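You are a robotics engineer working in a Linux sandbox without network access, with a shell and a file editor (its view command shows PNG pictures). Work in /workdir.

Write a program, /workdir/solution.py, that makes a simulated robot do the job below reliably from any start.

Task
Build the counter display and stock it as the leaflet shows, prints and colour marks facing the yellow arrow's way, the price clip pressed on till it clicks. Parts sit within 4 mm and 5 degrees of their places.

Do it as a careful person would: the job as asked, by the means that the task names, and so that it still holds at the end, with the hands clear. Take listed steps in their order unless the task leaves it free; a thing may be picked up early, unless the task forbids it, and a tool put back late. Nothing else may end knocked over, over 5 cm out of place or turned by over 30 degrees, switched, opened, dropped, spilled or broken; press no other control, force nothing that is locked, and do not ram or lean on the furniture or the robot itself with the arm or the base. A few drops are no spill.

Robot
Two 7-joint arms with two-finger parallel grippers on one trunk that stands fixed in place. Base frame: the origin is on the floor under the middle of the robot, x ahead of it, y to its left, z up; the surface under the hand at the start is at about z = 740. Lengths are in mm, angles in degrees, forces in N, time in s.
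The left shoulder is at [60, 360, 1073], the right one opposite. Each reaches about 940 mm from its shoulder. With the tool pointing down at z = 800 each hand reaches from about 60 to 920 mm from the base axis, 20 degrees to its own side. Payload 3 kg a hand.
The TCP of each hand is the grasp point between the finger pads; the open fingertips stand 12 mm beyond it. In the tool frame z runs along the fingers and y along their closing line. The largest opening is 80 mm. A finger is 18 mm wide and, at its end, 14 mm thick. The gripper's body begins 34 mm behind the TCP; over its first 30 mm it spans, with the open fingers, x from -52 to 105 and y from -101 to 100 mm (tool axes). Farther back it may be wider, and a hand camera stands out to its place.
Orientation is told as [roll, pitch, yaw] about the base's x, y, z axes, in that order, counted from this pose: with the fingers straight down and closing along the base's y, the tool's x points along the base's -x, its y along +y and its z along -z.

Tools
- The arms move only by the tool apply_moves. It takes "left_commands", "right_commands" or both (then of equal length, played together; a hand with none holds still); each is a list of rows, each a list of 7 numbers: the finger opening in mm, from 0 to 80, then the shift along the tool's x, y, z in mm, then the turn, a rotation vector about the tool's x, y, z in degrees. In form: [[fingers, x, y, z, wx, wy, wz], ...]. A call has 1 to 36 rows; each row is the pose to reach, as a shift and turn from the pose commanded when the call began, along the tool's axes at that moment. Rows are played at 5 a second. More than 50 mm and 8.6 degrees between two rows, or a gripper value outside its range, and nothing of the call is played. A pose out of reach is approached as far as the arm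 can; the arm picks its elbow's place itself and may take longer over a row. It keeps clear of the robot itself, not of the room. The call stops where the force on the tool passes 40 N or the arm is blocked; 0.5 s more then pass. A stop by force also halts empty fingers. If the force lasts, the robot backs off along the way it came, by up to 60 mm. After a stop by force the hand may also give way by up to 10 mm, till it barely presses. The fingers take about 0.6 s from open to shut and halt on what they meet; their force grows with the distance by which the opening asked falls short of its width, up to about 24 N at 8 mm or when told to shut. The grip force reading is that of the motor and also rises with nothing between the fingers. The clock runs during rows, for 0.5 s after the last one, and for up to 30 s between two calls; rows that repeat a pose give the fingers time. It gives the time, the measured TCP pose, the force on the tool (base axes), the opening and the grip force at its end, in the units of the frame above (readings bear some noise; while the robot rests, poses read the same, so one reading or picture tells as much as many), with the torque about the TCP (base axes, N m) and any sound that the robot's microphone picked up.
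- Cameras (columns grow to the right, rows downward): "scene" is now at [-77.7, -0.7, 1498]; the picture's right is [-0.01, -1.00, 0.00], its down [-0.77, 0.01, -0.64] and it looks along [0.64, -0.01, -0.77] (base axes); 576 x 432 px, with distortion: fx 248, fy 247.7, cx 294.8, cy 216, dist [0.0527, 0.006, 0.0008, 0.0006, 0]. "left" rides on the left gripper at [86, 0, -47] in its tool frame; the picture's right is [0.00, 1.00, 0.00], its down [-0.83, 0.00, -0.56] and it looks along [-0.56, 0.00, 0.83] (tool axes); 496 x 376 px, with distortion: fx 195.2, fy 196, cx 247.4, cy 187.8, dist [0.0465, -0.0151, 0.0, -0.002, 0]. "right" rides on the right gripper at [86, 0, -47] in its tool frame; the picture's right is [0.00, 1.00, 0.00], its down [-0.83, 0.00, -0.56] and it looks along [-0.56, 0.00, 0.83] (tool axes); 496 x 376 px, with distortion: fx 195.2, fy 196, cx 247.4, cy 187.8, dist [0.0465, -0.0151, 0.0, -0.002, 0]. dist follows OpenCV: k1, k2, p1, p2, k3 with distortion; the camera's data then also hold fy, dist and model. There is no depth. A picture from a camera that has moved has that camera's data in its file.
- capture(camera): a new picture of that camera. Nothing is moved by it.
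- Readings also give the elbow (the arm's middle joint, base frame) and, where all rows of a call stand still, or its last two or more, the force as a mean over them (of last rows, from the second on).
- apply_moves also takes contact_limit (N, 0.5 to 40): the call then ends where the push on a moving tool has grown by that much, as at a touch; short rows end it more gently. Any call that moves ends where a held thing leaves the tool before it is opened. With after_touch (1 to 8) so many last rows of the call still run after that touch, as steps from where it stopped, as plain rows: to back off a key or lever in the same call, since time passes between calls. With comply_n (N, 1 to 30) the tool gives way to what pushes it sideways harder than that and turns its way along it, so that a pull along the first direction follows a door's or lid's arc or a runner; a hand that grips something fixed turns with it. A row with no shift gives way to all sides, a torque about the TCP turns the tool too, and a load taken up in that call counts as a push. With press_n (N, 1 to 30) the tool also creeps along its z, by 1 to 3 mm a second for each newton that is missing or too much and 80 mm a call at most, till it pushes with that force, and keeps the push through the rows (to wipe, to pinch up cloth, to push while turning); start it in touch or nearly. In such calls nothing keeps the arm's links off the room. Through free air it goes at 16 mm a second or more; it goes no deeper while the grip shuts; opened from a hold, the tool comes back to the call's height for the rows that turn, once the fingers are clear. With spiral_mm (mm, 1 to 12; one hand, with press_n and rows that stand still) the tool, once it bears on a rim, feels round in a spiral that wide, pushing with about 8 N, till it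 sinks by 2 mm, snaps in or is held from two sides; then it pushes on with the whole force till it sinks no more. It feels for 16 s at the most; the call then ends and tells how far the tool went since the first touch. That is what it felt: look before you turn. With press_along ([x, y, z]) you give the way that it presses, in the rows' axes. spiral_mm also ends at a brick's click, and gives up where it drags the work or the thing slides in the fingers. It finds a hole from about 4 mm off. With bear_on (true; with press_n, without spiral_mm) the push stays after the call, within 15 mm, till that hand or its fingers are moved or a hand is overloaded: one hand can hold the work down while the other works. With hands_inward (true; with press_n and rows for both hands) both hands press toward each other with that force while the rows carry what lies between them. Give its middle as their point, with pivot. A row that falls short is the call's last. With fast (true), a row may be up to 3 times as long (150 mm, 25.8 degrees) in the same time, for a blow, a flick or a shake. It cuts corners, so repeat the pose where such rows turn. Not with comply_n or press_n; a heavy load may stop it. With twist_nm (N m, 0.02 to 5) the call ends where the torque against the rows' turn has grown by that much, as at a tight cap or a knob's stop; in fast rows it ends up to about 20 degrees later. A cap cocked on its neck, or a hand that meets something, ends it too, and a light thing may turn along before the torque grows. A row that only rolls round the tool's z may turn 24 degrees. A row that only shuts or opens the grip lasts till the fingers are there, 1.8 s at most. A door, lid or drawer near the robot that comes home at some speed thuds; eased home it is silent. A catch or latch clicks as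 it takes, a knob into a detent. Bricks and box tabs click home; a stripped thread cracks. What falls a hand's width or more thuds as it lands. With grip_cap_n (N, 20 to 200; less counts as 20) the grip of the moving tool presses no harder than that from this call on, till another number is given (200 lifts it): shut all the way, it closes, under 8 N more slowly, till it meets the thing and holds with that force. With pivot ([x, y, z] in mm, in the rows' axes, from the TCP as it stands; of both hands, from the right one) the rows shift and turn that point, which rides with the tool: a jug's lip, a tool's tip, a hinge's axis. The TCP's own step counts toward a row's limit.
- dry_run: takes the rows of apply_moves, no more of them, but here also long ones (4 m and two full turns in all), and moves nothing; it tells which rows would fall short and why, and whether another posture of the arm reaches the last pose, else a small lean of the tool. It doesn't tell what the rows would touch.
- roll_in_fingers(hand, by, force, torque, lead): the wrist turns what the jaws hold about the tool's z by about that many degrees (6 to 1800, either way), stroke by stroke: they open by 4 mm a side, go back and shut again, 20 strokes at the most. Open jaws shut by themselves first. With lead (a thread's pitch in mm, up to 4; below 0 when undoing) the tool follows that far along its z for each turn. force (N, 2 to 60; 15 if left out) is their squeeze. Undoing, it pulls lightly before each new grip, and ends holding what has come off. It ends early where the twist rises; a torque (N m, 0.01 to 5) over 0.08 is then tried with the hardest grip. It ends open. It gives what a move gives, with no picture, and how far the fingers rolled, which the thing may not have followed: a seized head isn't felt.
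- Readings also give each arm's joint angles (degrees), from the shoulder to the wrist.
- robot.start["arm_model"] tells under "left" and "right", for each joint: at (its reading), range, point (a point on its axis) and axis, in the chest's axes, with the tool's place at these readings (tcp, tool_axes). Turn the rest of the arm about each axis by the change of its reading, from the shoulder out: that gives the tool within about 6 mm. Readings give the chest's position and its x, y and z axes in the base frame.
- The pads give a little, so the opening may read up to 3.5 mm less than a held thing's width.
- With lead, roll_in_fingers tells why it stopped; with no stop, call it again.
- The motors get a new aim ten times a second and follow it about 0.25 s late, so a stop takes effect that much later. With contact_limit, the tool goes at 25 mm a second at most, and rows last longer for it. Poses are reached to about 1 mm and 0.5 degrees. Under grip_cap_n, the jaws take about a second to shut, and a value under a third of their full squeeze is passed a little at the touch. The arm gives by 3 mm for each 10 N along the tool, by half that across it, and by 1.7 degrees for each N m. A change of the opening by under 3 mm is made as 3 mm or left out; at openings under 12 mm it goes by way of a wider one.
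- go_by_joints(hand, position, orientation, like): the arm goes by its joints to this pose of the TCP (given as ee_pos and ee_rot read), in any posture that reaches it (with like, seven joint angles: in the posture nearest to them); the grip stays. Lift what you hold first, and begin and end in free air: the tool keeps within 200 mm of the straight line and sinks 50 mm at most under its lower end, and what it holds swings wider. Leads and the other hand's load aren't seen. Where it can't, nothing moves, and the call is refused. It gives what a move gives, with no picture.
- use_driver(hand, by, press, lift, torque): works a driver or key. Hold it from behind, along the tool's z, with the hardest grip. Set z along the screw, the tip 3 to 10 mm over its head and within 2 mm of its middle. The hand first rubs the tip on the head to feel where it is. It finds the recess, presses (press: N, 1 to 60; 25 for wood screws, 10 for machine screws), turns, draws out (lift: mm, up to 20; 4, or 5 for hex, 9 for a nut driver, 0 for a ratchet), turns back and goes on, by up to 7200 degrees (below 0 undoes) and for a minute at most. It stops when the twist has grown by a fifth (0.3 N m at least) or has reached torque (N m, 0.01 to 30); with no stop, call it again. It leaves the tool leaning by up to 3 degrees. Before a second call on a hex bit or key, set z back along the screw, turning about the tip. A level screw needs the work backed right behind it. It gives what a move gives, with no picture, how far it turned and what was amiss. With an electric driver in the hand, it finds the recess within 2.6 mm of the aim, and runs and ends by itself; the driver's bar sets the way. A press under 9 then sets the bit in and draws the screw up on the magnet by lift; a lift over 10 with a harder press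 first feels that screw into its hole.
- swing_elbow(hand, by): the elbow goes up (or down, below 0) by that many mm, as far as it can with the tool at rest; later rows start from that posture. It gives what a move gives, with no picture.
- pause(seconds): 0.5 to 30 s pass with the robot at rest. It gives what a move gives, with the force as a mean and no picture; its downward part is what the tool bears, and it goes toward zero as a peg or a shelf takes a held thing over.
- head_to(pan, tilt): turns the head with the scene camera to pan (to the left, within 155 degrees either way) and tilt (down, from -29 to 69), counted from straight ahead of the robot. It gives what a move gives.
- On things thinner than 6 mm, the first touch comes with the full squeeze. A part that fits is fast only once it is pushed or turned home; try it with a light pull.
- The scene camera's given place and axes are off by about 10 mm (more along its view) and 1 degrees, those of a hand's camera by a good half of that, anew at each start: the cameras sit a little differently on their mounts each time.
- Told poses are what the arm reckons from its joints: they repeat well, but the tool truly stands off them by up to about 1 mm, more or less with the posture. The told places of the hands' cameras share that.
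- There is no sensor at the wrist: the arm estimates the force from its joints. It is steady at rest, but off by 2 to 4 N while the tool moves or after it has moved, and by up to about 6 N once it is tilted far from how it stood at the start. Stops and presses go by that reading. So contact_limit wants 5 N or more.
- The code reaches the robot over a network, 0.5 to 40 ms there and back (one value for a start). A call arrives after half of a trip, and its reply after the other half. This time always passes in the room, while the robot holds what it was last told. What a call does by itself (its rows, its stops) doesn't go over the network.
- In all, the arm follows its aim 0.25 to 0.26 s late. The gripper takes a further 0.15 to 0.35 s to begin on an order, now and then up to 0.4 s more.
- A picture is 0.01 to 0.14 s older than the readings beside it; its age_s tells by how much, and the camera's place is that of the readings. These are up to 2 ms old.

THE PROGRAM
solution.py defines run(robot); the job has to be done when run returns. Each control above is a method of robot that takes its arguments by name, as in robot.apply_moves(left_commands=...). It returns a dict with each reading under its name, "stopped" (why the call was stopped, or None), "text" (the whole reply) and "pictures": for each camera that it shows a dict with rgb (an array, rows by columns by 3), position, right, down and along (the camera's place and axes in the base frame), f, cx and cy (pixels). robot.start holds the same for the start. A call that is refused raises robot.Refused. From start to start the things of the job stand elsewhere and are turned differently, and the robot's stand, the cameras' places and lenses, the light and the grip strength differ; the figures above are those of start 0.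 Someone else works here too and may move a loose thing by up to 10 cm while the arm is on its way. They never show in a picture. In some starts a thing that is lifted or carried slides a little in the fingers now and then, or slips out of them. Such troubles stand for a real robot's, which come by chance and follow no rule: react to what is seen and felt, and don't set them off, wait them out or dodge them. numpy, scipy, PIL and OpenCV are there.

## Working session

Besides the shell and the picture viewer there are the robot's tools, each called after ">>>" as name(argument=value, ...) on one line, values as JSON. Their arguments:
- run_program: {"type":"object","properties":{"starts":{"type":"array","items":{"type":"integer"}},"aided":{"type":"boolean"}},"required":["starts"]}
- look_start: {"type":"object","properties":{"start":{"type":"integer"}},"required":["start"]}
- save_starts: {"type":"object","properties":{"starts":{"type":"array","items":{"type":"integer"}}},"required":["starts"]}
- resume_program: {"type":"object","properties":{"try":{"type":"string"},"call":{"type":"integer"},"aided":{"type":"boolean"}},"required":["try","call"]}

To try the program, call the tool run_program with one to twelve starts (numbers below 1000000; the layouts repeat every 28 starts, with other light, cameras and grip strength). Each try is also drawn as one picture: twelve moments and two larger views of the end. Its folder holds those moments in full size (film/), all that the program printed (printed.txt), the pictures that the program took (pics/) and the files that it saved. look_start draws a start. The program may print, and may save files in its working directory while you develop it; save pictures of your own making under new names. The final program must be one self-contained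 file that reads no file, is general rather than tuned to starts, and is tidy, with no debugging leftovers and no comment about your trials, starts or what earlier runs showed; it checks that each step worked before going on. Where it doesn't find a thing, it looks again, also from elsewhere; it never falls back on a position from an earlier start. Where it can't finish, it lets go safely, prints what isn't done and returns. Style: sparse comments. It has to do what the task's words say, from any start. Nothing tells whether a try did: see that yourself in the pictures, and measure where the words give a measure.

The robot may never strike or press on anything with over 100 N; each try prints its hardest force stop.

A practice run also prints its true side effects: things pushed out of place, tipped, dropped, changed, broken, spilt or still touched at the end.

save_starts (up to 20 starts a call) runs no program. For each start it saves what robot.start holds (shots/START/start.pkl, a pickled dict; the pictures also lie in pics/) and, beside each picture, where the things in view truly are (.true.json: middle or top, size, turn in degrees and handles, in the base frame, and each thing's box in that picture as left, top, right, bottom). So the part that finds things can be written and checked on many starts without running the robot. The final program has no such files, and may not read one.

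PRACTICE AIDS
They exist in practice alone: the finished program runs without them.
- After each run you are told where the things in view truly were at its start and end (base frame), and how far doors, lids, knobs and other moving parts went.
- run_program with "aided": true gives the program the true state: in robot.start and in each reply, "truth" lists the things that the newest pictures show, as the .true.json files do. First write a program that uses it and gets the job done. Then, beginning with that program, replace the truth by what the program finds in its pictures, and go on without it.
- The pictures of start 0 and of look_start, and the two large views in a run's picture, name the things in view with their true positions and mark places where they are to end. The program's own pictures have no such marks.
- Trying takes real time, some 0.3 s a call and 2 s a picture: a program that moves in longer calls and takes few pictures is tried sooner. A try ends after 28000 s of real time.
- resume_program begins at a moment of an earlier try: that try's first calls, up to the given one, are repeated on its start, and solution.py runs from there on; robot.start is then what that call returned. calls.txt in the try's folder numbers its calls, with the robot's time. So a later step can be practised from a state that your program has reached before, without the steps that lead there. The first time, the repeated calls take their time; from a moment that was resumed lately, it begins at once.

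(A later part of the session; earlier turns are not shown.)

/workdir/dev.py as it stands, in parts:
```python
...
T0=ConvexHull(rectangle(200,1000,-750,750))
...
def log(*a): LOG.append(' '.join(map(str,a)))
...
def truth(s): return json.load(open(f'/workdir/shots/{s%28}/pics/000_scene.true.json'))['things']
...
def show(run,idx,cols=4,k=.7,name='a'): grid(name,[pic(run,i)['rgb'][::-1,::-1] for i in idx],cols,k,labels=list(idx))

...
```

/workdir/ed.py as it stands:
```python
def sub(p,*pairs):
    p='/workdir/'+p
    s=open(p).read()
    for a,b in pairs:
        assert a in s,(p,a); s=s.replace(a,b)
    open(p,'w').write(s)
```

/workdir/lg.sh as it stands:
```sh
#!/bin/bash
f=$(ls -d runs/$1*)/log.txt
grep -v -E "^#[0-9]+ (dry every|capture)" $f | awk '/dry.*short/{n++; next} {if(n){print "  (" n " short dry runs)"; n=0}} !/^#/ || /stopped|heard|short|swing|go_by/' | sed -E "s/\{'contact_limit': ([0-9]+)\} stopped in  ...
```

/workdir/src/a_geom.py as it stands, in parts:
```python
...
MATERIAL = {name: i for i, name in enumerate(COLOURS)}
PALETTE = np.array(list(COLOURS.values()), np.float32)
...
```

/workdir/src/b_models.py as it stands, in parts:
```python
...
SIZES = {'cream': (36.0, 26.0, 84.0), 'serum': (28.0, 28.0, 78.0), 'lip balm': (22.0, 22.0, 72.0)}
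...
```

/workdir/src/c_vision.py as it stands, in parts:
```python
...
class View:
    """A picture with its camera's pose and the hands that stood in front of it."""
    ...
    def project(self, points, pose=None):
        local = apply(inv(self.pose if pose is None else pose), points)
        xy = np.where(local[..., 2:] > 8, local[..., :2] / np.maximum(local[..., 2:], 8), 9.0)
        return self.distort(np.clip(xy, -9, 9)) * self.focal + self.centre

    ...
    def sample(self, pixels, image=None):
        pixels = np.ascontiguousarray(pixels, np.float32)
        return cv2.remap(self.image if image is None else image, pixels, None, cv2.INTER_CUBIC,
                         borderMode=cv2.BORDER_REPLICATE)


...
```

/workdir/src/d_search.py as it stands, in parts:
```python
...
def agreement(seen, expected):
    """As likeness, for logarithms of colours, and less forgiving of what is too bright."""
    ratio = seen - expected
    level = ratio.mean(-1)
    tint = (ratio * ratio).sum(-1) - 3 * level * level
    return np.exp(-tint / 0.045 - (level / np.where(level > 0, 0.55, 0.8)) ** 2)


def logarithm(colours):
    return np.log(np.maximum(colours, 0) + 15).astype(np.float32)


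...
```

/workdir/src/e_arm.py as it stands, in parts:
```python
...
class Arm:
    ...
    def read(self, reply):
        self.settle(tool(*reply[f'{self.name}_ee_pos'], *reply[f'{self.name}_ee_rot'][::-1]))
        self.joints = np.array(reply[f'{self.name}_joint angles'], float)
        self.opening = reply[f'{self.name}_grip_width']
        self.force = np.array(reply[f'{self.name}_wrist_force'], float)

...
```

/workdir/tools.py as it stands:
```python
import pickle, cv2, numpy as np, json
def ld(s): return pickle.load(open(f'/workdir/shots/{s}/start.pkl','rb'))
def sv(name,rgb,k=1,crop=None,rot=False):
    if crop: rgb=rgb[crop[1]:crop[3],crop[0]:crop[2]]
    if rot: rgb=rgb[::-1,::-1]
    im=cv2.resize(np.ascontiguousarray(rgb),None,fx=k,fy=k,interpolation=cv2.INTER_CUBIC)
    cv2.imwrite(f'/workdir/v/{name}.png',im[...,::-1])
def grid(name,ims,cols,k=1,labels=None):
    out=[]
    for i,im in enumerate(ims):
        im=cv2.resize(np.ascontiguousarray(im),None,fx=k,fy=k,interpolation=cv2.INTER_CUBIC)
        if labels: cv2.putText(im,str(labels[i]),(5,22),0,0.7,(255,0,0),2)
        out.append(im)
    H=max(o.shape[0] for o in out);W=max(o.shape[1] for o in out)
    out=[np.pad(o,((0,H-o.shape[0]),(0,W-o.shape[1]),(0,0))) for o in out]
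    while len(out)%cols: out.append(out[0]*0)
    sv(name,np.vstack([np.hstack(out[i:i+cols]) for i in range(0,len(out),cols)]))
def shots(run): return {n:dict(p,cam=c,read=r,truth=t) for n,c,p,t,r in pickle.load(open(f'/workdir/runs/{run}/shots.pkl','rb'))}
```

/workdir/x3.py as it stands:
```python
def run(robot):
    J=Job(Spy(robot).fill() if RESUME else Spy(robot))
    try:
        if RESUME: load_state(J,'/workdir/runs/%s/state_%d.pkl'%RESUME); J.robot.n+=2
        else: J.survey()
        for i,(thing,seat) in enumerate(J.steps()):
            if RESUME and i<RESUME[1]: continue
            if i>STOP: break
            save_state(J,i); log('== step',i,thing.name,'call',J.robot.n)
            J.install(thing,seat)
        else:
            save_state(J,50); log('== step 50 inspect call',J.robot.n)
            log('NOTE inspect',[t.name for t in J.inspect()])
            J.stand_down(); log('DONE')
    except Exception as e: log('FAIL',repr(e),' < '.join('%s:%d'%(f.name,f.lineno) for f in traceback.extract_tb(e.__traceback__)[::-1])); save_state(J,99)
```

```bash
cd /workdir && sed -n '/^def leaflet_shape/,$p' src/b_models.py; python - <<'E'
from dev import *
out=[]
for s in range(28):
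    st=ld(s); p=st['pictures']['scene']; V=View(p,'scene',np.eye(4),[],T0)
    T=truth(s); tr=np.median([t['centre'][0]-k for t in T for n,k in (('cream tier',0),('lip balm tier',66),('serum tier',132)) if t['name']==n])
    xs=np.arange(50,1400,4.); best=[]
    for y in (-150,-75,0,75,150):
        px=V.project(np.c_[xs,np.full(len(xs),y),np.full(len(xs),740.)]); c=V.sample(px[None])[0]
        ok=agreement(logarithm(c),logarithm(PALETTE[MATERIAL['table']]))>.55
        run=np.convolve(ok,np.ones(4),'valid')==4
        best.append(xs[np.argmax(run)])
    out.append((s,int(tr),int(np.median(best)),int(tr-np.median(best))))
print(out)
E
```

```text
def leaflet_shape():
    return Shape([box(-211.7, 211.7, 0, 3, 0, 304, 'paper')], [(-215, 215, -2.5, 160, -10, 307)])


def joined(*parts):
    """One shape of several, each given with its pose."""
    return Shape([prism.moved(pose) for shape, pose in parts for prism in shape.prisms])


@functools.cache
def forearm_shape(length):
    return Shape([box(-60, length + 60, -75, 75, -70, 70, 'hand')])


PALM = [(-23, 23, -102, 102, -70, -34), (-28, 28, -99, 99, -125, -70), (-53, -23, -18, 18, -84, -44),
        (-50, 50, -50, 50, -190, -110), (-62, 62, -100, 100, -150, -118), (-70, 70, -70, 70, -290, -190),
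        (23, 80, -7, 7, -100, -68), (70, 114, -19, 19, -86, -47)]


@functools.cache
def palm_shape():
    return Shape([box(*b, 'hand') for b in PALM])


@functools.cache
def hand_shape(opening):
    """A hand with its wrist and camera, in the tool's frame."""
    parts, blocks = palm_shape().prisms[:6], PALM[:]
    y = opening / 2
    for s in (-1, 1):
        parts += [box(-9, 9, s * y, s * (y + 14), -7, 12, 'hand'),
                  Prism([(s * (y + a), z) for a, z in ((6, -7), (15, -7), (27, -34), (12, -34))], 0, -11, 11, 'hand')]
        blocks += [(-9, 9, s * y, s * (y + 14), -5, 12), (-10, 10, s * y, s * (y + 17), -13, -5),
                   (-11, 11, s * (y + 5), s * (y + 22), -23, -13), (-11, 11, s * (y + 5), s * (y + 27), -34, -23)]
    return Shape(parts, blocks)
[(0, 496, 54, 442), (1, 438, 50, 388), (2, 437, 50, 387), (3, 446, 50, 396), (4, 546, 50, 496), (5, 646, 50, 596), (6, 587, 50, 537), (7, 387, 50, 337), (8, 538, 50, 488), (9, 396, 50, 346), (10, 403, 50, 353), (11, 446, 50, 396), (12, 496, 50, 446), (13, 532, 50, 482), (14, 446, 50, 396), (15, 420, 50, 370), (16, 484, 50, 434), (17, 496, 50, 446), (18, 466, 50, 416), (19, 496, 50, 446), (20, 396, 50, 346), (21, 449, 50, 399), (22, 596, 50, 546), (23, 396, 50, 346), (24, 446, 50, 396), (25, 433, 50, 383), (26, 631, 50, 581), (27, 496, 50, 446)]
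```

```bash
cd /workdir && python - <<'E'
from dev import *
out=[]
for s in range(28):
    st=ld(s); p=st['pictures']['scene']; V=View(p,'scene',np.eye(4),[],T0)
    T=truth(s); tr=np.median([t['centre'][0]-k for t in T for n,k in (('cream tier',0),('lip balm tier',66),('serum tier',132)) if t['name']==n])
    xs=np.arange(100,tr-150,2.); G=[]
    for y in np.arange(-100,200,25):
        px=V.project(np.c_[xs,np.full(len(xs),y),np.full(len(xs),740.)]); c=V.sample(px[None])[0]; G.append(c[:,1]-c[:,0])
    g=np.median(G,0); e=xs[np.flatnonzero(g<.5*g[-4:].mean())[-1]]
    out.append('%d:%d/%d'%(s,e,tr-e))
print(' '.join(out))
E
```

```text
0:288/208 1:242/196 2:248/189 3:222/224 4:342/204 5:434/212 6:370/217 7:196/191 8:326/212 9:196/200 10:198/205 11:226/220 12:274/222 13:330/202 14:284/162 15:164/256 16:280/204 17:290/206 18:230/236 19:276/220 20:210/186 21:282/167 22:372/224 23:190/206 24:236/210 25:232/201 26:420/211 27:288/208
```

```bash
cd /workdir && python - <<'E'
from dev import *
E=[288,242,248,222,342,434,370,196,326,196,198,226,274,330,284,164,280,290,230,276,210,282,372,190,236,232,420,288]
print(' '.join('%d:%d,%d/%d,%d'%(s,ld(s)['left_ee_pos'][0]-E[s],ld(s)['left_ee_pos'][2],ld(s)['right_ee_pos'][0]-E[s],ld(s)['right_ee_pos'][2]) for s in range(28)))
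E
grep -n WORKTOP src/*.py kin.py | cut -c1-170; cat src/h_plan.py
```

```text
0:350,1046/252,1069 1:414,1082/313,991 2:266,1056/233,1012 3:446,1057/356,1020 4:294,1028/150,1050 5:239,1046/72,1001 6:102,1005/172,1012 7:338,989/352,986 8:191,1073/137,1081 9:291,984/411,992 10:263,1036/371,1067 11:429,1001/221,1047 12:324,1022/342,1069 13:296,1070/282,1029 14:244,1074/321,1088 15:419,999/316,1029 16:269,1080/331,986 17:323,1060/167,1047 18:275,1051/196,1017 19:234,1006/320,1023 20:345,1024/281,981 21:277,1055/224,1076 22:252,1061/136,1011 23:325,1049/440,1017 24:246,1034/258,1075 25:388,996/326,1052 26:217,1051/62,1043 27:360,1086/271,1092
src/f_cell.py:5:WORKTOP = Thing('table', Shape([box(100, 1500, -1200, 1200, -80, 0, 'table')]), frame(0, 0, TABLE))
src/f_cell.py:87:        return blocks_of([WORKTOP] + [t for t in self.things if t not in without])
src/f_cell.py:93:        return blocks_of([WORKTOP, *things, *self.body(other)])
src/f_cell.py:199:        obstacles = blocks_of([WORKTOP, *there, *keep_off])


# ---------------------------------------------------------------- choosing how to hold things

Grasp = collections.namedtuple('Grasp', 'pose width opening cost touch', defaults=(False,))
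Plan = collections.namedtuple('Plan', 'cost arm grasp pick place')
LEANS = (0, 15, -15, 30, -30, 45, -45)
PUSH_GAP = 7.0


def from_above(places, yaws, width, opening, leans=LEANS, cost=0.0):
    return [Grasp(tool(x, y, z, yaw, lean), width, opening, cost + extra + (lean / 32) ** 2)
            for x, y, z, extra in places for yaw in yaws for lean in leans]


@functools.cache
def grasps_of(name):
    """Ways to hold a part, in its own frame."""
    if name.endswith('wing'):
        return from_above([(0, 63.5, 187, 0), (0, 63.5, 195, 1)], (90, -90), 4, 15)
    if name in ('header', 'brace'):
        top = 100 if name == 'header' else 56
        return from_above([(x, 0, top - z, (x / 50) ** 2 + 2 / z) for z in (8, 2)
                           for x in (0, -20, 20, -40, 40, -60, 55, *((-75, 75) if name == 'brace' else ()))], (0, 180), 4, 22)
    if name == 'topper':
        return from_above([(0, -3.9, 19, 0), (0, -3.9, 24, 2)], (0, 180), 3, 22)
    if name == 'rack':
        return from_above([(x, y, 15, 0) for x in (-50, 50) for y in (17.5, 52.5)], (90, -90), 16, 32, LEANS[:3])
    if name == 'clip':
        return from_above([(x, 0, -2, abs(x) / 6) for x in (0, -12, 12, -24, 24)], (0, 180), 10.6, 26)
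    if name.endswith('tier'):
        across = from_above([(x, 0, 23.5, (x / 35) ** 2) for x in (0, -20, 20, -40, 40)], (0, 180), 46, 52, LEANS[:5])
        web = 64.4 - SIZES[name.removesuffix(' tier')][0]
        return across + from_above([(x, 0, 24, 0) for x in (-33, 33)], (90, -90), web, web + 9, (0, 8, -8), 20)
    width, depth, height = SIZES[name.split(' ', 1)[1]]
    sides = [(90, width), (-90, width), (0, depth), (180, depth)] if 'serum' not in name else [(0, 17.8)]
    most = 7.5 if 'serum' in name else 11
    ways = [(lean, deep, 0) for lean in (0, 9, -9, 18, -18, 30, -30) for deep in (most, 4.5)]
    ways += [(lean, most, back) for lean in (40, -40, 50, -50) for back in (0, 5, 9)]
    return [Grasp(tool(0, 0, height - deep, yaw, lean) @ frame(0, 0, -back), size, size + 14,
                  ((lean + 8) / 32) ** 2 + back / 6 + (most - deep) / 4) for yaw, size in sides for lean, deep, back in ways]


def lying_grasps(face_up):
    """Ways to hold the price clip by its width: by its whole face, or by the lip on its back."""
    side, width = (frame(0, 2.3, -11.5, roll=90), 23) if face_up else (frame(0, -1.2, -7.25, roll=-90), 14.5)
    return [Grasp(side @ tool(x, 0, tip_depth(lean), yaw, lean), width, width + 8, (lean / 25) ** 2 + (46 - abs(x)) / 15,
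                  not face_up) for x in (-46, 46, -36, 36) for yaw in (0, 180) for lean in LEANS[:5]]


def pressing_grasps(face_up):
    """Ways to set both fingertips on the lying price clip."""
    top = frame(0, -5.3, -7.25, roll=90) if face_up else frame(0, 5.3, -7.25, roll=-90)
    return [Grasp(top @ tool(x, 0, 0, yaw + turn, lean) @ frame(9 * np.sign(lean), 0, -12), 24, 24,
                  (lean / 25) ** 2 + abs(x) / 30 + abs(turn) / 20)
            for x, yaw, turn, lean in itertools.product((0, -15, 15, -30, 30), (90, -90), (0, 3, -3, 6, -6, 10, -10),
                                                        (0, 5, -5, 12, -12, 22, -22))]


def pushing_grasps(way):
    """Ways to set the shut fingers before one end of the header."""
    return from_above([(-way * (137 + PUSH_GAP), 0, 98, 4)], (90, -90), 0, 0)


def tip_depth(lean):
    return 12 * np.cos(np.radians(lean)) + 9 * abs(np.sin(np.radians(lean)))


def spins_of(thing):
    return [frame(yaw=yaw) for yaw in range(0, 360, 30)] if thing.round else [frame()]


class Planner(Survey):
    """Chooses hands and grasps that are free and in reach at both ends of a move."""

    def access(self, arm, pose, opening, obstacles):
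        """The cost of coming straight down to a hand pose; infinite if that can't be done."""
        spare = np.hypot(*(apply(pose, [0, 0, -150]) - self.other(arm).shoulder)[:2]) - 205
        if pose[2, 2] > -0.55 or abs(pose[2, 1]) > 0.2 or spare < 1:
            return np.inf
        gap = self.clearance(arm, [pose], obstacles, opening)
        if gap < 1.2:
            return np.inf
        strain = max(arm.posture(pose)[1], arm.posture(raised(pose, 55))[1])
        if strain > 4 or self.clearance(arm, [pose, raised(pose, 55)], obstacles, opening, enough=1.2) < 1.2:
            return np.inf
        return strain + 3 / gap + (40 / spare) ** 2 + max(0, -pose[1, 3] * arm.side - 50) / 150

    def options(self, thing, pose, pairs, without=()):
        """For each (arm, grasp) that can hold the thing in this pose: the cost, and the pose with its best spin."""
        obstacles = self.obstacles(thing, *without)
        out = {}
        for number, (arm, grasp) in pairs.items():
            cost, best = min(((self.access(arm, pose @ spin @ grasp.pose, grasp.opening, obstacles), pose @ spin)
                              for spin in spins_of(thing)), key=lambda option: option[0])
            if cost < np.inf:
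                out[number] = cost, best
        return out

    def pairs(self, thing, grasps=None):
        own = Thing('', thing.shape, frame())
        grasps = [g for g in grasps or grasps_of(thing.name)
                  if gap_between(blocks_of([Thing('', palm_shape(), g.pose)]), blocks_of([own])) > 2]
        return dict(enumerate(itertools.product(self.arms, grasps)))

    def plans(self, thing, goal, grasps=None, start=None):
        """Ways to take a thing straight to a goal, the best first."""
        pairs = self.pairs(thing, grasps)
        picks = self.options(thing, thing.pose if start is None else start, pairs)
        places = self.options(thing, goal, {n: pairs[n] for n in picks})
        return sorted((Plan(picks[n][0] + places[n][0] + pairs[n][1].cost, *pairs[n], picks[n][1], places[n][1])
                       for n in places), key=lambda plan: plan.cost)

    def feasible(self, thing, plan, hover=30):
        """Whether there is a free way for the whole of a plan, and the arm can follow it. Without hover the thing slides."""
        arm, grasp = plan.arm, plan.grasp
        pick, place = plan.pick @ grasp.pose, plan.place @ grasp.pose
        there = next(self.routes(arm, arm.aim, raised(pick, 50), self.around(arm), grasp.opening), None)
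        onward = self.routes(arm, raised(pick, 10), raised(place, hover), self.around(arm, thing), grasp.width,
                             (thing, inv(grasp.pose))) if hover else [[]]
        return there and any(self.in_reach(arm, [*there, pick, *way, place]) for way in itertools.islice(onward, 2))

    def choose(self, thing, plans, hover=30):
        """The first plan that works out; a twisted arm is straightened for it."""
        first, second = ([plan for plan in plans if (plan.arm is plans[0].arm) == same] for same in (True, False))
        for plan in first[:4] + second[:4] + first[4:16:2] + second[4:16:2]:
            self.park(self.other(plan.arm))
            if self.twisted(plan.arm):
                self.park(plan.arm)
            if self.feasible(thing, plan, hover):
                log('  plan',thing.name,plan.arm.name,'%.1f'%plan.cost,pstr(plan.grasp.pose@DOWN),'of',len(plans))
                return plan
        return None

    def bare(self, place, radius=55):
        """Whether the first pictures showed nothing but table top around a place."""
        points = np.c_[np.vstack([circle(*place, radius, 12), circle(*place, radius / 2, 6)]), np.full(18, TABLE)]
        for view in self.overviews:
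            pixels = view.project(points)
            fits = agreement(logarithm(view.sample(pixels[None])[0]), logarithm(PALETTE[MATERIAL['table']]))
            if view.inside(pixels).all() and np.percentile(fits, 15) > 0.45:
                return True
        return False

    def free_spots(self, thing):
        """Places on the table with room for a hand around them, the nearest first."""
        obstacles = blocks_of([t for t in self.things if t is not thing])
        room = Shape([box(-1, 1, -1, 1, 0, 130, 'hand')])
        places = [np.array(p, float) for p in itertools.product(range(330, 760, 40), range(-640, 640, 40))]
        places.sort(key=lambda p: np.linalg.norm(p - thing.middle[:2]) + 0.7 * np.linalg.norm(p - self.base.middle[:2]))
        need = max(thing.shape.radius + 25, 70)
        for place in places:
            if gap_between(blocks_of([Thing('', room, frame(*place, TABLE))]), obstacles, 200) > need and self.bare(place):
                yield frame(*place, TABLE)

    def by_way_of(self, thing, goal, stops):
        """Plans that set a thing down upright at one of the stops, from where another grasp can take it to its goal."""
        pairs = self.pairs(thing)
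        picks, places = self.options(thing, thing.pose, pairs), self.options(thing, goal, pairs)
        plans = []
        for count, stop in enumerate(stops):
            if not picks or (len(plans) > 6 and count > 16) or count > 120:
                break
            best = sorted(picks, key=lambda n: picks[n][0] + pairs[n][1].cost)[:10]
            firsts = self.options(thing, stop, {n: pairs[n] for n in best})
            best = sorted(places, key=lambda n: places[n][0] + pairs[n][1].cost)[:14]
            seconds = self.options(thing, stop, {n: pairs[n] for n in best}) if firsts else {}
            onward = min((seconds[n][0] + places[n][0] + pairs[n][1].cost for n in seconds), default=None)
            if seconds:
                plans += [Plan(picks[n][0] + firsts[n][0] + pairs[n][1].cost + onward, *pairs[n], picks[n][1], firsts[n][1])
                          for n in firsts]
        return sorted(plans, key=lambda plan: plan.cost)

    def meeting(self, giver, first, taker, second):
        """The best pose in the air, with its cost, for two hands to hold a thing at once by these grasps."""
        way = [second.pose @ frame(0, 0, -back) for back in (0, 20, 40)]
        givers = blocks_of([giver.hand(first.pose, first.opening), giver.hand(first.pose @ frame(0, 0, -25), first.opening)])
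        gap = gap_between(givers, blocks_of([taker.hand(pose, second.opening) for pose in way]))
        if gap < 5:
            return np.inf, None
        down, across = first.pose[:3, 2] + second.pose[:3, 2], (second.pose[:3, 2] - first.pose[:3, 2]) * giver.side
        level = np.eye(4)
        level[:3, :3] = Rotation.align_vectors([-UP, [0, 1, 0]], [down, across])[0].as_matrix()
        options = [(np.inf, None)]
        for x, yaw, pitch in itertools.product((480, 580), (0, 20, -20), (0, -20)):
            pose = frame(x, 0, 1010, yaw, pitch) @ level
            strain = giver.posture(pose @ first.pose)[1] + taker.posture(pose @ second.pose)[1]
            options.append((strain + 15 / gap + abs(yaw) / 100, pose))
        return min(options, key=lambda option: option[0])

    def relays(self, thing, goal, start=None):
        """Pairs of plans that take a lying thing up with one hand and to its goal with the other."""
        start = thing.pose if start is None else start
        firsts, seconds = self.pairs(thing, lying_grasps(start[2, 1] < 0)), self.pairs(thing)
        picks = self.options(thing, start, firsts)
        places = self.options(thing, goal, seconds) if picks else {}
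        pairs = sorted((picks[m][0] + firsts[m][1].cost + places[n][0] + seconds[n][1].cost, m, n)
                       for m in picks for n in places if firsts[m][0] is not seconds[n][0])
        found = []
        for cost, m, n in pairs:
            if len(found) > 7 and cost + 2 > found[4][0].cost:
                break
            extra, pose = self.meeting(*firsts[m], *seconds[n])
            if extra < 6:
                found.append((Plan(cost + extra, *firsts[m], start, pose), Plan(cost + extra, *seconds[n], pose, goal)))
                found.sort(key=lambda relay: relay[0].cost)
        return found

    def drags(self, thing, goal):
        """Plans that draw the lying clip over the top it lies on, to where it can be taken up."""
        face_up, obstacles = thing.pose[2, 1] < 0, self.obstacles(thing)
        pairs, takes = self.pairs(thing, pressing_grasps(face_up)), self.pairs(thing, lying_grasps(face_up))
        starts = self.options(thing, thing.pose, pairs)
        starts = {n: starts[n][0] + pairs[n][1].cost for n in starts}
        pairs = {n: pairs[n] for n in sorted(starts, key=starts.get)[:16]}

        def gap(shift):
            return gap_between(blocks_of([thing.at(shifted(thing.pose, shift + 4 * UP))]), obstacles)

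        plans = []
        for far, side, turn in itertools.product(range(30, 200, 10), (0, 180), (0, 6, -6, 14, -14, 30, -30, 60, -60, 90)):
            way = frame(yaw=heading(thing.pose[:, 0]) + side + turn)
            end = shifted(thing.pose, far * way[:3, 0])
            under = thing.middle + apply(way, [(0, 0, 0), (far + 20, 0, 0), (far, 15, 0), (far, -15, 0)])
            if (len(plans) > 20 or np.ptp(self.floor(under[:, :2]))
                    or min(gap(d * way[:3, 0]) for d in range(far, 0, -8)) < min(2, gap(0) - 0.5)):
                continue
            picks = self.options(thing, shifted(thing.pose, (0.9 * far - 5) * way[:3, 0]), takes)
            if not picks:
                continue
            cost = min(picks[n][0] + takes[n][1].cost for n in picks) + far / 100 + abs(turn) / 60
            found = [Plan(starts[n] + last + 2 * cost, *pairs[n], thing.pose, end)
                     for n, (last, _) in self.options(thing, end, pairs).items() if self.clearance(
                         pairs[n][0], [pose @ pairs[n][1].pose for pose in (thing.pose, end)], obstacles, 24) > 2]
            if found and self.relays(thing, goal, end):
                plans += sorted(found, key=lambda plan: plan.cost)[:3]
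        return sorted(plans, key=lambda plan: plan.cost)
```

```bash
cd /workdir && awk '/== step 17/{f=1} f' runs/030_start29/log.txt | grep -v "dry every" | cut -c1-170 | sed -n '1,48p'
```

```text
== step 17 topper call 602
#604 apply r t965 n22 [440.9, -549.3, 1138.5] [6.6, -1.2, -0.1] w 80.1 F [0.4, 3.6, -2.0]  
#605 apply r t966 n2 [429.6, -569.9, 1139.6] [0.2, -0.2, 0.2] w 80.1 F [-0.7, 2.0, -0.5]  
  plan topper left 1.7 (0.0 -3.9 19.0 | 0.0 15.0 0.0) of 36
#607 apply l t967 n2 [529.3, -12.6, 1033.9] [-91.1, 0.0, 0.4] w 22.5 F [0.6, -1.6, -0.7]  
#609 apply l t973 n25 [367.7, 201.0, 853.9] [-4.8, 15.2, 1.1] w 22.5 F [1.1, 0.1, 1.4]  
#610 capture left -> p125
  recheck topper 0.67 [-0.7  0.1 -0.   0.2 -0.1 -0.1]
#611 apply l t974 n1 [367.0, 200.0, 830.9] [-4.8, 15.2, 1.1] w 22.5 F [0.3, 0.0, 0.9]  
#612 apply l t977 n15 [367.1, 200.1, 804.2] [-4.8, 15.2, 1.1] w 22.5 F [1.4, -0.2, 1.8] {'contact_limit': 8} 
#613 apply l t979 n2 [367.1, 200.1, 804.2] [-4.8, 15.2, 1.1] w 2.4 F [1.4, -0.3, 1.9]  
#614 apply l t980 n4 [366.7, 200.0, 817.5] [-4.8, 15.2, 1.1] w 2.4 F [1.3, 0.2, -2.0] {'contact_limit': 20} 
#616 apply l t986 n25 [525.3, -88.0, 1055.3] [-91.0, 15.0, -0.6] w 2.4 F [0.8, -0.8, 1.1]  
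#618 apply r t993 n24 [667.0, -249.2, 1126.2] [132.0, -35.1, 0.3] w 80.1 F [0.1, 0.7, -0.5]  stopped in row 23 (right hand): the arm was blocked; the com
#620 apply r t994 n31 [656.9, -249.4, 1134.7] [131.6, -35.5, 0.8] w 80.1 F [0.3, 1.0, -1.2]  stopped in row 2 (right hand): the arm was blocked; the comm
#622 apply r t996 n28 [644.6, -251.4, 1147.8] [131.4, -35.7, 1.0] w 80.1 F [0.5, 0.9, -1.0]  stopped in row 2 (right hand): the arm was blocked (hand on 
#624 apply r t1003 n31 [289.8, -152.0, 1205.7] [15.1, -25.9, -0.1] w 80.1 F [-0.7, 2.3, 0.9]  
#625 capture right -> p126
#626 capture left -> p127
  held still 0.87 0.30 0.61 slid 0.85 0.30 0.66 [-0.5  0.4  0.8 -0.6 -0.4 -0.6]
  sight topper [-0.5  0.3  0.1 -0.7 -0.2 -0.4] topper 0.63/111 base 0.33/374 header 0.73/632
#627 apply l t1005 n1 [523.9, -84.7, 1044.3] [-91.3, 15.5, -1.6] w 2.4 F [2.5, 0.1, 1.9]  
#628 apply l t1007 n9 [524.2, -84.9, 1031.1] [-91.3, 15.5, -1.6] w 2.4 F [2.2, -0.1, 2.9] {'contact_limit': 8} 
#629 apply l t1008 n5 [527.2, -85.2, 1031.4] [-91.3, 15.5, -1.6] w 2.4 F [1.4, -0.7, 1.5]  
#630 apply l t1011 n9 [527.4, -84.9, 1009.2] [-91.3, 15.5, -1.6] w 2.4 F [2.5, -0.5, 4.0] {'contact_limit': 8} 
  lowered topper left -1.5
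#631 apply l t1012 n2 [527.9, -84.0, 1009.0] [-91.3, 15.4, -1.8] w 2.4 F [1.5, -1.1, 4.3]  
#632 capture right -> p128
#633 capture left -> p129
  held still 0.82 0.30 0.55 slid 0.82 0.34 0.58 [-0.4 -0.   0.4  0.9  1.2  0.5]
  sight topper [ 0.1 -0.   0.5  0.1 -0.   0. ] topper 0.54/86 base 0.36/318 header 0.56/501
  sits topper [1.8 0.4 2.1 2.1 0.3 0.4]
#634 apply l t1014 n2 [529.2, -82.7, 1008.0] [-91.3, 15.5, -1.8] w 22.5 F [2.7, -0.4, 1.4]  
#635 apply l t1015 n2 [528.9, -83.8, 1030.4] [-91.3, 15.4, -1.8] w 22.5 F [3.3, 0.9, 0.6] {'contact_limit': 12} 
#636 apply l t1016 n3 [528.8, -83.5, 1058.6] [-91.3, 15.4, -1.8] w 22.5 F [2.5, -0.9, 0.6]  
#637 capture left -> p130
  placed topper 0.14/55
#639 apply l t1021 n16 [428.9, 571.0, 1140.4] [0.1, 0.1, 0.2] w 22.5 F [3.8, 0.2, 1.5]  
#641 apply r t1024 n11 [429.3, -570.4, 1139.4] [-0.1, -0.1, 0.1] w 80.1 F [-1.3, 2.5, -1.2]  
  plan topper right 0.9 (0.0 -3.9 19.0 | 180.0 0.0 0.0) of 48
#643 apply r t1025 n2 [429.3, -570.3, 1139.2] [-0.1, -0.1, 0.1] w 21.6 F [-1.4, 2.4, -1.3]  
#645 apply r t1029 n14 [528.2, -83.7, 1060.1] [90.1, 0.0, 0.2] w 21.6 F [-1.1, 1.1, 0.3]  
#646 capture right -> p131
  recheck topper 0.18 [-0.1 -0.1 -0.4 -1.2 -0.2 -1.3]
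  MOVED the topper is not where it was
#647 apply r t1031 n2 [527.7, -84.0, 1060.3] [90.1, -0.1, 0.2] w 79.5 F [-1.3, 1.5, 0.0]  
#649 apply r t1034 n12 [406.6, -117.8, 1023.5] [15.1, -1.0, 0.3] w 79.5 F [0.1, 3.1, -0.4]  
#650 capture right -> p132
```

```bash
cd /workdir && awk '/== step 5/{f=1} f' runs/030_start11/log.txt | grep -v "dry every" | cut -c1-150 | sed -n '1,40p' | grep -v "^#.*apply r.* n[0-9][0-9]"; python - <<'E'
from dev import *
import re
L=open('/workdir/runs/030_start11/log.txt').read(); L=L[L.index('== step 5'):]
idx=[int(x) for x in re.findall(r'-> p(\d+)',L)][:6]; show('030_start11',idx,3,.9)
E
```

```text
== step 5 serum tier call 216
#218 apply l t355 n23 [449.5, 507.9, 1120.1] [-19.1, -4.3, 0.2] w 79.9 F [0.0, 1.7, 0.1]  
#219 apply l t356 n4 [430.9, 570.6, 1139.8] [-0.2, 0.2, -0.1] w 79.9 F [-0.1, 1.8, -0.4]  
  plan serum tier right 0.6 (0.0 0.0 23.5 | 180.0 0.0 0.0) of 24
#221 apply r t358 n2 [354.7, -38.7, 854.1] [83.2, 0.1, -0.9] w 52.1 F [-0.5, 1.4, 0.9]  
#224 capture right -> p043
  recheck serum tier 0.06 [-0.1 -3.   0.   0.   0.  -0.4]
  search serum tier [(12680, 0.76), (9605, 0.65), (5575, 0.5), (5364, 0.51)]
  MOVED the serum tier is not where it was
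#225 apply r t365 n2 [577.4, -359.7, 822.5] [89.9, -0.2, 0.1] w 79.9 F [0.7, 0.4, 2.1]  
#228 capture right -> p044
#231 capture right -> p045
  search serum tier [(14453, 0.83), (14343, 0.83), (8766, 0.66), (8743, 0.66)]
  found serum tier 14453 0.62 0.83 (507.1 -343.3 749.0 | -90.8 0.0 0.0)
  turns serum tier [11008, 9131]
#233 apply r t376 n4 [494.7, -389.8, 909.5] [75.2, -0.7, 0.0] w 79.9 F [-0.6, 0.7, 2.2]  
#234 capture right -> p046
  search serum tier [(7224, 0.78), (7224, 0.78), (4652, 0.64), (4652, 0.64)]
  found serum tier 7225 0.52 0.78 (507.1 -342.8 749.0 | -90.7 0.0 0.0)
  turns serum tier [5806, 4789]
  plan serum tier right 21.4 (-33.0 0.0 24.0 | 90.0 8.0 0.0) of 58
#236 apply r t378 n2 [494.7, -389.8, 909.6] [75.2, -1.2, 0.0] w 44.9 F [-0.6, 0.2, 2.4]  
#239 capture right -> p047
  recheck serum tier 0.78 [0.1 0.2 0.  0.  0.  0. ]
  search serum tier [(21719, 0.78), (21662, 0.78), (11337, 0.62), (11329, 0.62)]
#240 apply r t383 n1 [507.1, -310.3, 799.6] [-0.8, 7.9, 0.1] w 44.9 F [-1.2, 1.2, 3.3]  
#242 apply r t389 n2 [508.1, -309.9, 773.2] [-0.8, 7.8, 0.0] w 41.7 F [-0.5, 0.3, 0.6]  
#243 apply r t390 n2 [508.1, -309.9, 773.2] [-0.8, 7.8, 0.0] w 45.6 F [-0.5, 0.4, 0.5]  
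#244 apply r t391 n3 [508.1, -309.6, 823.7] [-0.7, 7.8, 0.0] w 45.6 F [-0.6, 1.6, 2.1]  
  MOVED the serum tier was not between the fingers
#245 apply r t393 n2 [508.0, -309.6, 823.6] [-0.8, 7.8, 0.0] w 79.7 F [-0.8, 1.5, 2.2]  
#248 capture right -> p048
#251 capture right -> p049
```

View /workdir/v/a.png

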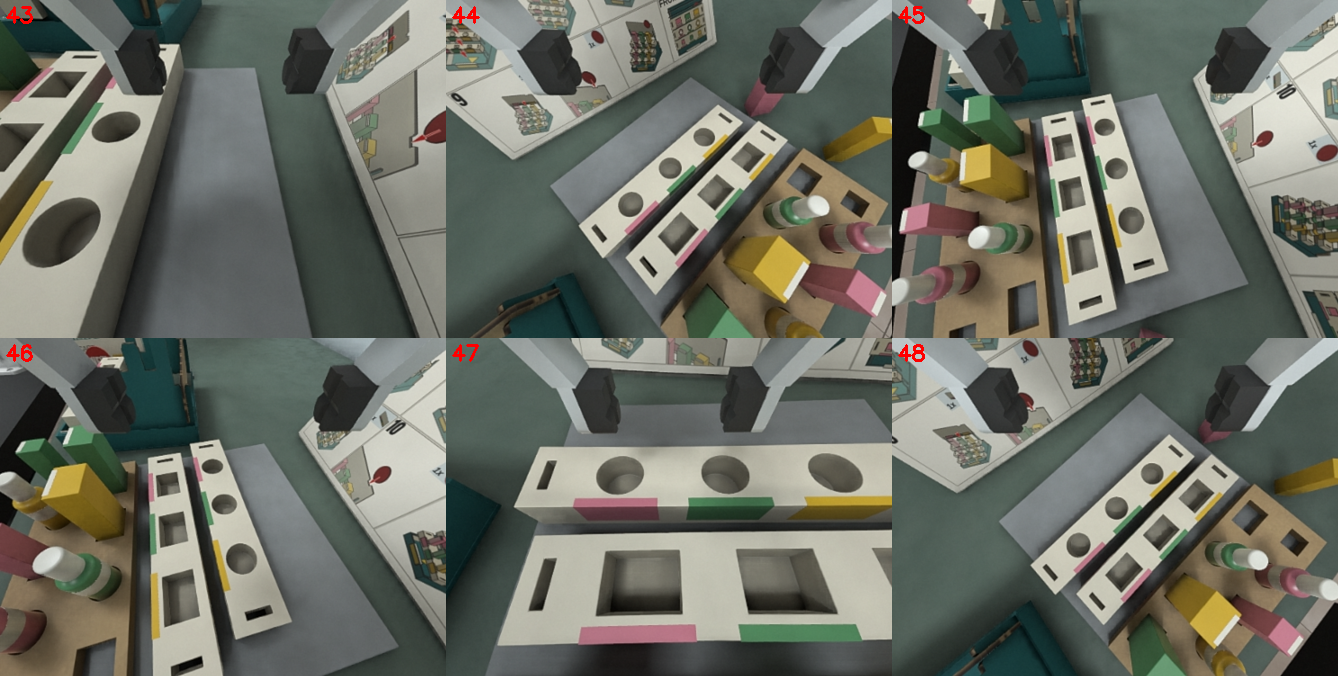

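```bash
cd /workdir && python - <<'E'
from ed import sub
sub('src/h_plan.py',("        web = 64.4 - SIZES[name.removesuffix(' tier')][0]\n","        web = {'cream tier': 28.4, 'serum tier': 42.2, 'lip balm tier': 42.4}[name]\n"))
E
awk '/== step 0/{f=1} f' runs/030_start33/log.txt | grep -v "dry every" | awk '/^#7[0-9]/{f=1} f' | grep -E -v "^#.*apply.* n([0-9][0-9]|[1-4]) .*\]  $|capture|turns" | cut -c1-150 | sed -n '1,60p'; python - <<'E'
from dev import *
import re
L=open('/workdir/runs/030_start33/log.txt').read(); L=L[L.index('== step 0'):]
idx=[int(x) for x in re.findall(r'-> p(\d+)',L)]; print(idx); show('030_start33',idx[-12:],4,.7)
E
```

```text
#70 apply l t108 n15 [695.7, 198.5, 776.4] [-8.5, -0.1, -0.6] w 25.7 F [0.8, 0.4, -1.6] {'contact_limit': 8} 
#72 apply l t111 n4 [695.4, 198.5, 790.4] [-8.5, 0.0, -0.5] w 10.2 F [0.0, -1.4, -1.4] {'contact_limit': 20} 
#74 apply l t114 n21 [585.5, 39.8, 840.5] [-86.7, 0.3, 0.2] w 0.0 F [-1.1, 0.5, -2.7]  stopped in row 15 (left hand): the held thing left the tool;
#75 pause r t115 n0 [430.1, -569.8, 1140.0] [0.0, 0.0, 0.1] w 80.0 F [0.8, 2.1, 1.5] {'seconds': 0.5} 
  MOVED the clip has left the fingers
#78 apply l t119 n5 [580.1, 62.1, 937.4] [-75.1, 12.1, -0.1] w 80.0 F [-0.4, -0.1, -2.3]  
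  search clip [(391, 0.28), (320, 0.25), (205, 0.2), (176, 0.18)]
  search clip [(642, 0.36), (634, 0.36), (565, 0.33), (541, 0.32)]
  found clip 642 0.57 0.36 (631.5 72.3 748.3 | -80.7 0.0 -90.0)
  search clip [(584, 0.38), (522, 0.33), (329, 0.26), (270, 0.23)]
  found clip 584 0.44 0.38 (632.7 57.9 748.3 | -79.4 0.0 -90.0)
  search clip [(534, 0.24), (475, 0.22), (383, 0.18), (319, 0.16)]
  search clip [(3, 0.13), (0, 0.13), (0, 0.12), (0, 0.09)]
  search clip [(841, 0.42), (735, 0.38), (502, 0.33), (444, 0.31)]
  found clip 842 0.54 0.42 (623.4 71.1 748.3 | -72.3 0.0 -90.0)
  search clip [(647, 0.39), (635, 0.39), (437, 0.28), (385, 0.27)]
  found clip 647 0.49 0.39 (633.5 62.1 748.3 | -81.4 0.0 -90.0)
#120 apply l t183 n5 [642.7, 39.9, 835.5] [135.0, -13.9, 0.2] w 80.0 F [-0.3, -0.1, -3.2]  
  search clip [(238, 0.2), (209, 0.2), (189, 0.2), (152, 0.17)]
#124 apply l t190 n5 [406.8, 236.6, 937.8] [-60.0, 24.0, 0.0] w 80.0 F [-0.2, -0.3, -2.0]  
  search clip [(461, 0.6), (380, 0.57), (208, 0.59), (187, 0.58)]
  found clip 461 0.01 0.60 (505.0 315.4 745.3 | 171.0 0.0 -90.0)
#130 apply l t196 n9 [479.8, 334.3, 863.6] [-14.9, -0.8, 0.1] w 80.0 F [0.5, 2.3, -1.5]  
  search clip [(0, 0.03), (0, 0.02), (0, 0.0), (0, 0.0)]
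  search clip [(14, 0.35), (12, 0.25), (4, 0.23), (0, 0.3)]
  search clip [(289, 0.39), (120, 0.22), (30, 0.52), (0, 0.36)]
  found clip 289 0.19 0.39 (432.9 -297.1 745.4 | 90.2 0.0 90.0)
#145 apply r t214 n8 [418.5, -305.8, 836.4] [75.1, -0.7, -0.2] w 80.0 F [0.6, 2.8, 1.1]  
  search clip [(359, 0.39), (139, 0.21), (62, 0.09), (29, 0.05)]
  found clip 359 0.19 0.39 (431.1 -298.2 745.4 | 90.0 -0.0 90.0)
  plan clip right 5.5 (46.0 10.8 -7.2 | 180.0 0.0 90.0) of 22
  recheck clip 0.32 [ 0.8  0.   1.  -0.   3.3 -0. ]
  search clip [(2603, 0.65), (2459, 0.62), (2396, 0.65), (2097, 0.59)]
  MOVED the clip is not where it was
  search clip [(0, 0.17), (0, 0.14), (0, 0.09), (0, 0.06)]
  search clip [(1, 0.42), (0, 0.38), (0, 0.09), (0, 0.06)]
  search clip [(43, 0.37), (33, 0.29), (4, 0.13), (0, 0.11)]
  search clip [(601, 0.57), (419, 0.45), (315, 0.57), (136, 0.44)]
  found clip 601 0.13 0.57 (688.3 -346.8 754.4 | -90.1 -0.0 90.0)
#182 apply r t262 n8 [692.1, -374.5, 840.8] [74.9, -14.2, -0.1] w 79.7 F [1.7, 1.0, 1.5]  
  search clip [(291, 0.69), (288, 0.68), (7, 0.3), (6, 0.31)]
  found clip 292 0.18 0.69 (711.9 -349.6 754.4 | 90.1 -0.0 90.0)
FAIL Trouble('there is no way to take the clip') fetch:2222 < install:2242 < run:2345
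[14, 15, 16, 17, 18, 19, 20, 21, 22, 23, 24, 25, 26, 27, 28, 29, 30, 31, 32, 33, 34, 35, 36, 37, 38, 39, 40, 41, 42, 43, 44, 45]
```

View /workdir/v/a.png

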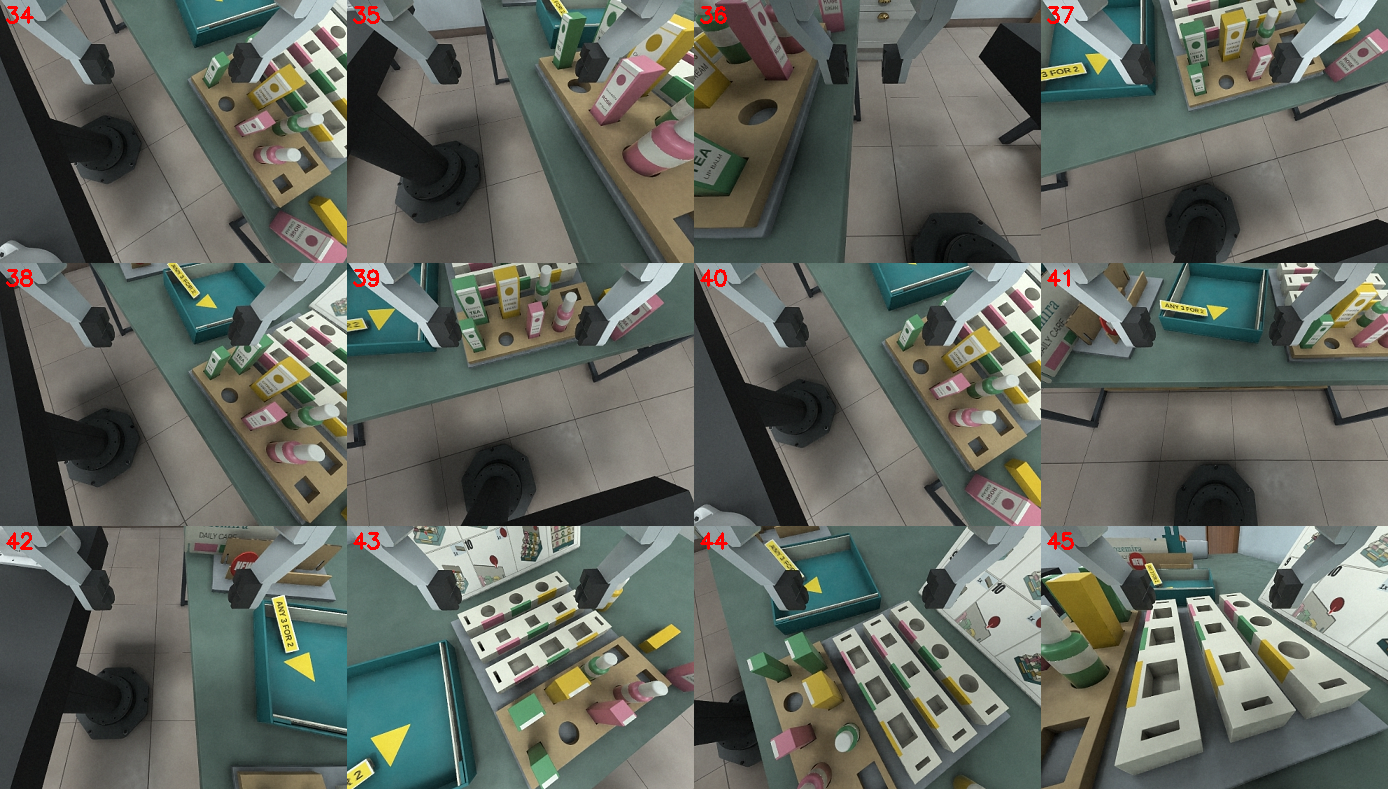

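```bash
cd /workdir && ./lg.sh 030_start38 130 | awk '/== step 0/{f=1} f' | grep -v "turns\|held still" | head -40; cat why.py | head -30; awk '/== step 16/{f=1} f' runs/030_start34/log.txt | grep -E "sight|lowered|plan|watcher|sits|placed" | cut -c1-175 | head -34
```

```text
== step 0 clip call 48
 plan clip right 10.7 (0.0 18.9 -13.6 | 90.0 78.0 -0.0) of 23
 recheck clip 0.81 [-1.2 0. -0.9 0. 0.1 -0. ]
 search clip [(2109, 0.81), (1390, 0.71), (168, 0.34), (42, 0.29)]
#55 apply r t99 n15 [290.9, 286.6, 765.4] [94.7, -11.8, 0.1] w 24.2 F [-0.2, -1.4, 1.2] cl5 STOP row 10
 search clip [(2054, 0.7), (1662, 0.59), (976, 0.43), (873, 0.51)]
 found clip 2054 0.24 0.70 (397.1 297.9 745.4 | -174.5 0.0 90.0)
 plan clip left 5.8 (-46.0 12.7 -7.2 | 15.0 0.0 -90.0) of 10
 recheck clip 0.36 [-0. 0. -0.2 0. 0. 0. ]
 search clip [(1128, 0.59), (848, 0.57), (811, 0.49), (683, 0.47)]
 MOVED the clip is not where it was
 search clip [(2524, 0.81), (2482, 0.8), (1471, 0.6), (1450, 0.6)]
 found clip 2525 0.72 0.81 (398.4 283.1 745.4 | 5.3 0.0 90.0)
 search clip [(2015, 0.66), (2013, 0.66), (1339, 0.5), (1338, 0.5)]
 found clip 2015 0.66 0.66 (398.4 283.4 745.4 | 5.6 0.0 90.0)
#86 go_by l t160 n0 [429.8, 570.6, 1139.6] [-0.1, 0.0, 0.0] w 79.8 F [0.3, 0.1, 0.2] {'hand': 'left'} 
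 plan clip left 6.1 (46.0 10.8 -7.2 | 180.0 0.0 90.0) of 14
 recheck clip 0.57 [ 0.3 0. 0.5 0. -0.3 -0. ]
 search clip [(1167, 0.57), (1131, 0.6), (1022, 0.54), (917, 0.49)]
#94 apply l t172 n15 [444.1, 294.5, 755.5] [-174.8, 0.1, 0.1] w 22.8 F [1.0, -1.5, -1.1] cl5 STOP row 15
 sight clip [-0.8 -0.2 0.6 0.3 -0.4 -0.1] clip 0.59/166
 taker sees [ 0.3 -0.3 -0.8 0. -0.1 -0.1] (np.float64(0.7149492634612642), 95)
 sight clip [ 0.3 0.5 -0.4 -0.1 0.1 0.2] clip 0.60/175 base 0.54/1448
#125 apply r t232 n7 [293.0, 140.9, 776.9] [90.1, 30.0, 0.1] w 10.3 F [1.8, -1.2, 1.0] cl8 STOP row 7
 lowered clip left 2.4
#130 apply r t237 n2 [293.3, 141.8, 775.5] [89.9, 30.1, -0.1] w 10.3 F [1.3, -5.5, 17.3] heard: snap
 placed clip 0.79/103
 sits clip [0. 0. 0.1 0. 0.2 0. ]
== step 1 near wing call 135
FAIL Trouble('there is no way to take the near wing') fetch:2222 < install:2242 < run:2345
from dev import *
import sys
def why(J,t,goal,pose=None):
    pairs=J.pairs(t); pose=t.pose if pose is None else pose; ob=J.obstacles(t)
    print(t.name,pstr(pose),'->',pstr(goal))
    for nm,P in(('pick',pose),('place',goal)):
        C=collections.defaultdict(list)
        for n,(a,g) in pairs.items():
            H=P@g.pose; k=(a.name[0],int(round(heading((g.pose@DOWN)[:,0]))))
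            gap=J.clearance(a,[H,raised(H,55)],ob,g.opening)
            if H[2,2]>-.55: continue
            if gap<1.2:
                hb=blocks_of([a.hand(H,g.opening)]); C[k].append('x'+min((gap_between(hb,blocks_of([o])),o.name) for o in J.things+[WORKTOP] if o is not t)[1][:6]); continue
            s=max(a.posture(H)[1],a.posture(raised(H,55))[1]); C[k].append('ik' if s==np.inf else 'strain' if s>4 else 'OK')
        for k,v in C.items(): print(' ',nm,k,dict(collections.Counter(v)))
if __name__=='__main__':
    J=offline(sys.argv[1],sys.argv[2]); t,seat=list(J.steps())[int(sys.argv[3])]; why(J,t,seat.goal()); P=J.plans(t,seat.goal()); print([(p.arm.name[0],round(p.cost,1)) for p in P][:12])
  plan header left 0.6 (0.0 0.0 92.0 | 0.0 0.0 0.0) of 153
  sight header [ 0.8 -0.  -0.   0.4  0.1  0.1] header 0.81/728 base 0.29/76 near wi 0.49/104 far win 0.55/104 cream t 0.73/462 lip bal 0.73/146 serum t 0.75/486
  lowered header left 23.9
  sight header [-0.   0.  -0.2  0.1  3.7 -0. ] header 0.81/734 base 0.32/72 near wi 0.48/89 far win 0.59/110 cream t 0.72/435 lip bal 0.73/140 serum t 0.75/477
  sight header [ 0.2 -0.  -0.1 -0.  -0.   0. ] header 0.82/732 base 0.28/49 near wi 0.45/79 far win 0.61/130 cream t 0.73/447 lip bal 0.72/133 serum t 0.77/473
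  lowered header left 22.9
  sight header [-0.1  0.  -0.2  0.1  4.2  0. ] header 0.77/757 base 0.28/50 near wi 0.46/80 far win 0.57/130 cream t 0.73/436 lip bal 0.72/135 serum t 0.77/463
  sight header [ 0.  -0.  -0.1 -0.1 -0.  -0. ] header 0.78/771 base 0.29/44 near wi 0.46/80 far win 0.49/139 cream t 0.71/437 lip bal 0.76/111 serum t 0.79/432
  lowered header left 29.6
  sight header [-0.3  0.   0.2  0.  -0.  -0. ] header 0.79/791 base 0.32/45 near wi 0.45/81 far win 0.50/141 cream t 0.72/442 lip bal 0.76/111 serum t 0.80/427
  lowered header left 24.8
  sight header [ 0.3 -0.  -0.3 -0.1  2.8  0. ] header 0.76/751 base 0.25/43 near wi 0.48/78 far win 0.50/139 cream t 0.73/436 lip bal 0.72/125 serum t 0.78/428
  sight header [-0.  -0.  -0.1  0.   0.   0. ] header 0.77/783 base 0.27/45 near wi 0.48/81 far win 0.49/139 cream t 0.72/440 lip bal 0.76/125 serum t 0.78/432
  lowered header left 22.0
  sight header [-0.1 -0.5 -0.4 -0.3  4.3 -0.1] header 0.74/701 base 0.34/43 near wi 0.47/83 far win 0.52/127 cream t 0.74/445 lip bal 0.74/128 serum t 0.77/446
  sight header [-0.2 -0.  -0.  -0.1  0.1  0. ] header 0.73/705 base 0.33/45 near wi 0.48/81 far win 0.53/142 cream t 0.73/469 lip bal 0.81/115 serum t 0.78/440
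  lowered header left 27.6
  sight header [ 2.  -0.4  1.6 -0.3  1.3  0.2] header 0.74/654 base 0.35/48 near wi 0.46/83 far win 0.54/138 cream t 0.73/454 lip bal 0.79/117 serum t 0.76/443
  sight header [-1.3  0.2 -0.7  0.   0.4 -0.1] header 0.74/667 base 0.32/49 near wi 0.47/82 far win 0.48/129 cream t 0.73/446 lip bal 0.76/117 serum t 0.76/441
  lowered header left 24.8
  sight header [-0.9 -0.3 -0.4 -0.1  2.6  0.1] header 0.76/567 base 0.34/48 near wi 0.47/81 far win 0.50/143 cream t 0.73/432 lip bal 0.78/109 serum t 0.79/415
  sight header [-0.4 -0.  -0.6 -0.1  0.  -0. ] header 0.76/584 base 0.31/50 near wi 0.49/81 far win 0.48/138 cream t 0.72/431 lip bal 0.77/102 serum t 0.78/414
  lowered header left 1.2
  sight header [ 0.  -0.2 -0.4  0.   0.3  0.2] header 0.58/464 base 0.16/28 near wi 0.54/63 far win 0.53/104 cream t 0.67/381 lip bal 0.74/46 serum t 0.80/356
  sits header [1.1 0.9 1.5 0.1 0.4 1. ]
  placed header 0.54/465
  sits header [0.2 0.9 2.7 0.1 0.5 0.6]
  plan rack left 5.6 (50.0 52.5 15.0 | -90.0 0.0 0.0) of 44
  plan topper left 1.3 (0.0 -3.9 19.0 | 0.0 15.0 0.0) of 24
  sight topper [ 1.2 -0.1 -0.7  0.2  0.5  0.4] topper 0.59/152 base 0.28/150 header 0.64/567
  lowered topper left -1.2
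  sight topper [0.4 0.  0.2 0.1 0.1 0.2] topper 0.57/127 base 0.30/152 header 0.56/538
  sits topper [0.7 0.1 1.2 0.  0.1 0.1]
  placed topper 0.56/108
```

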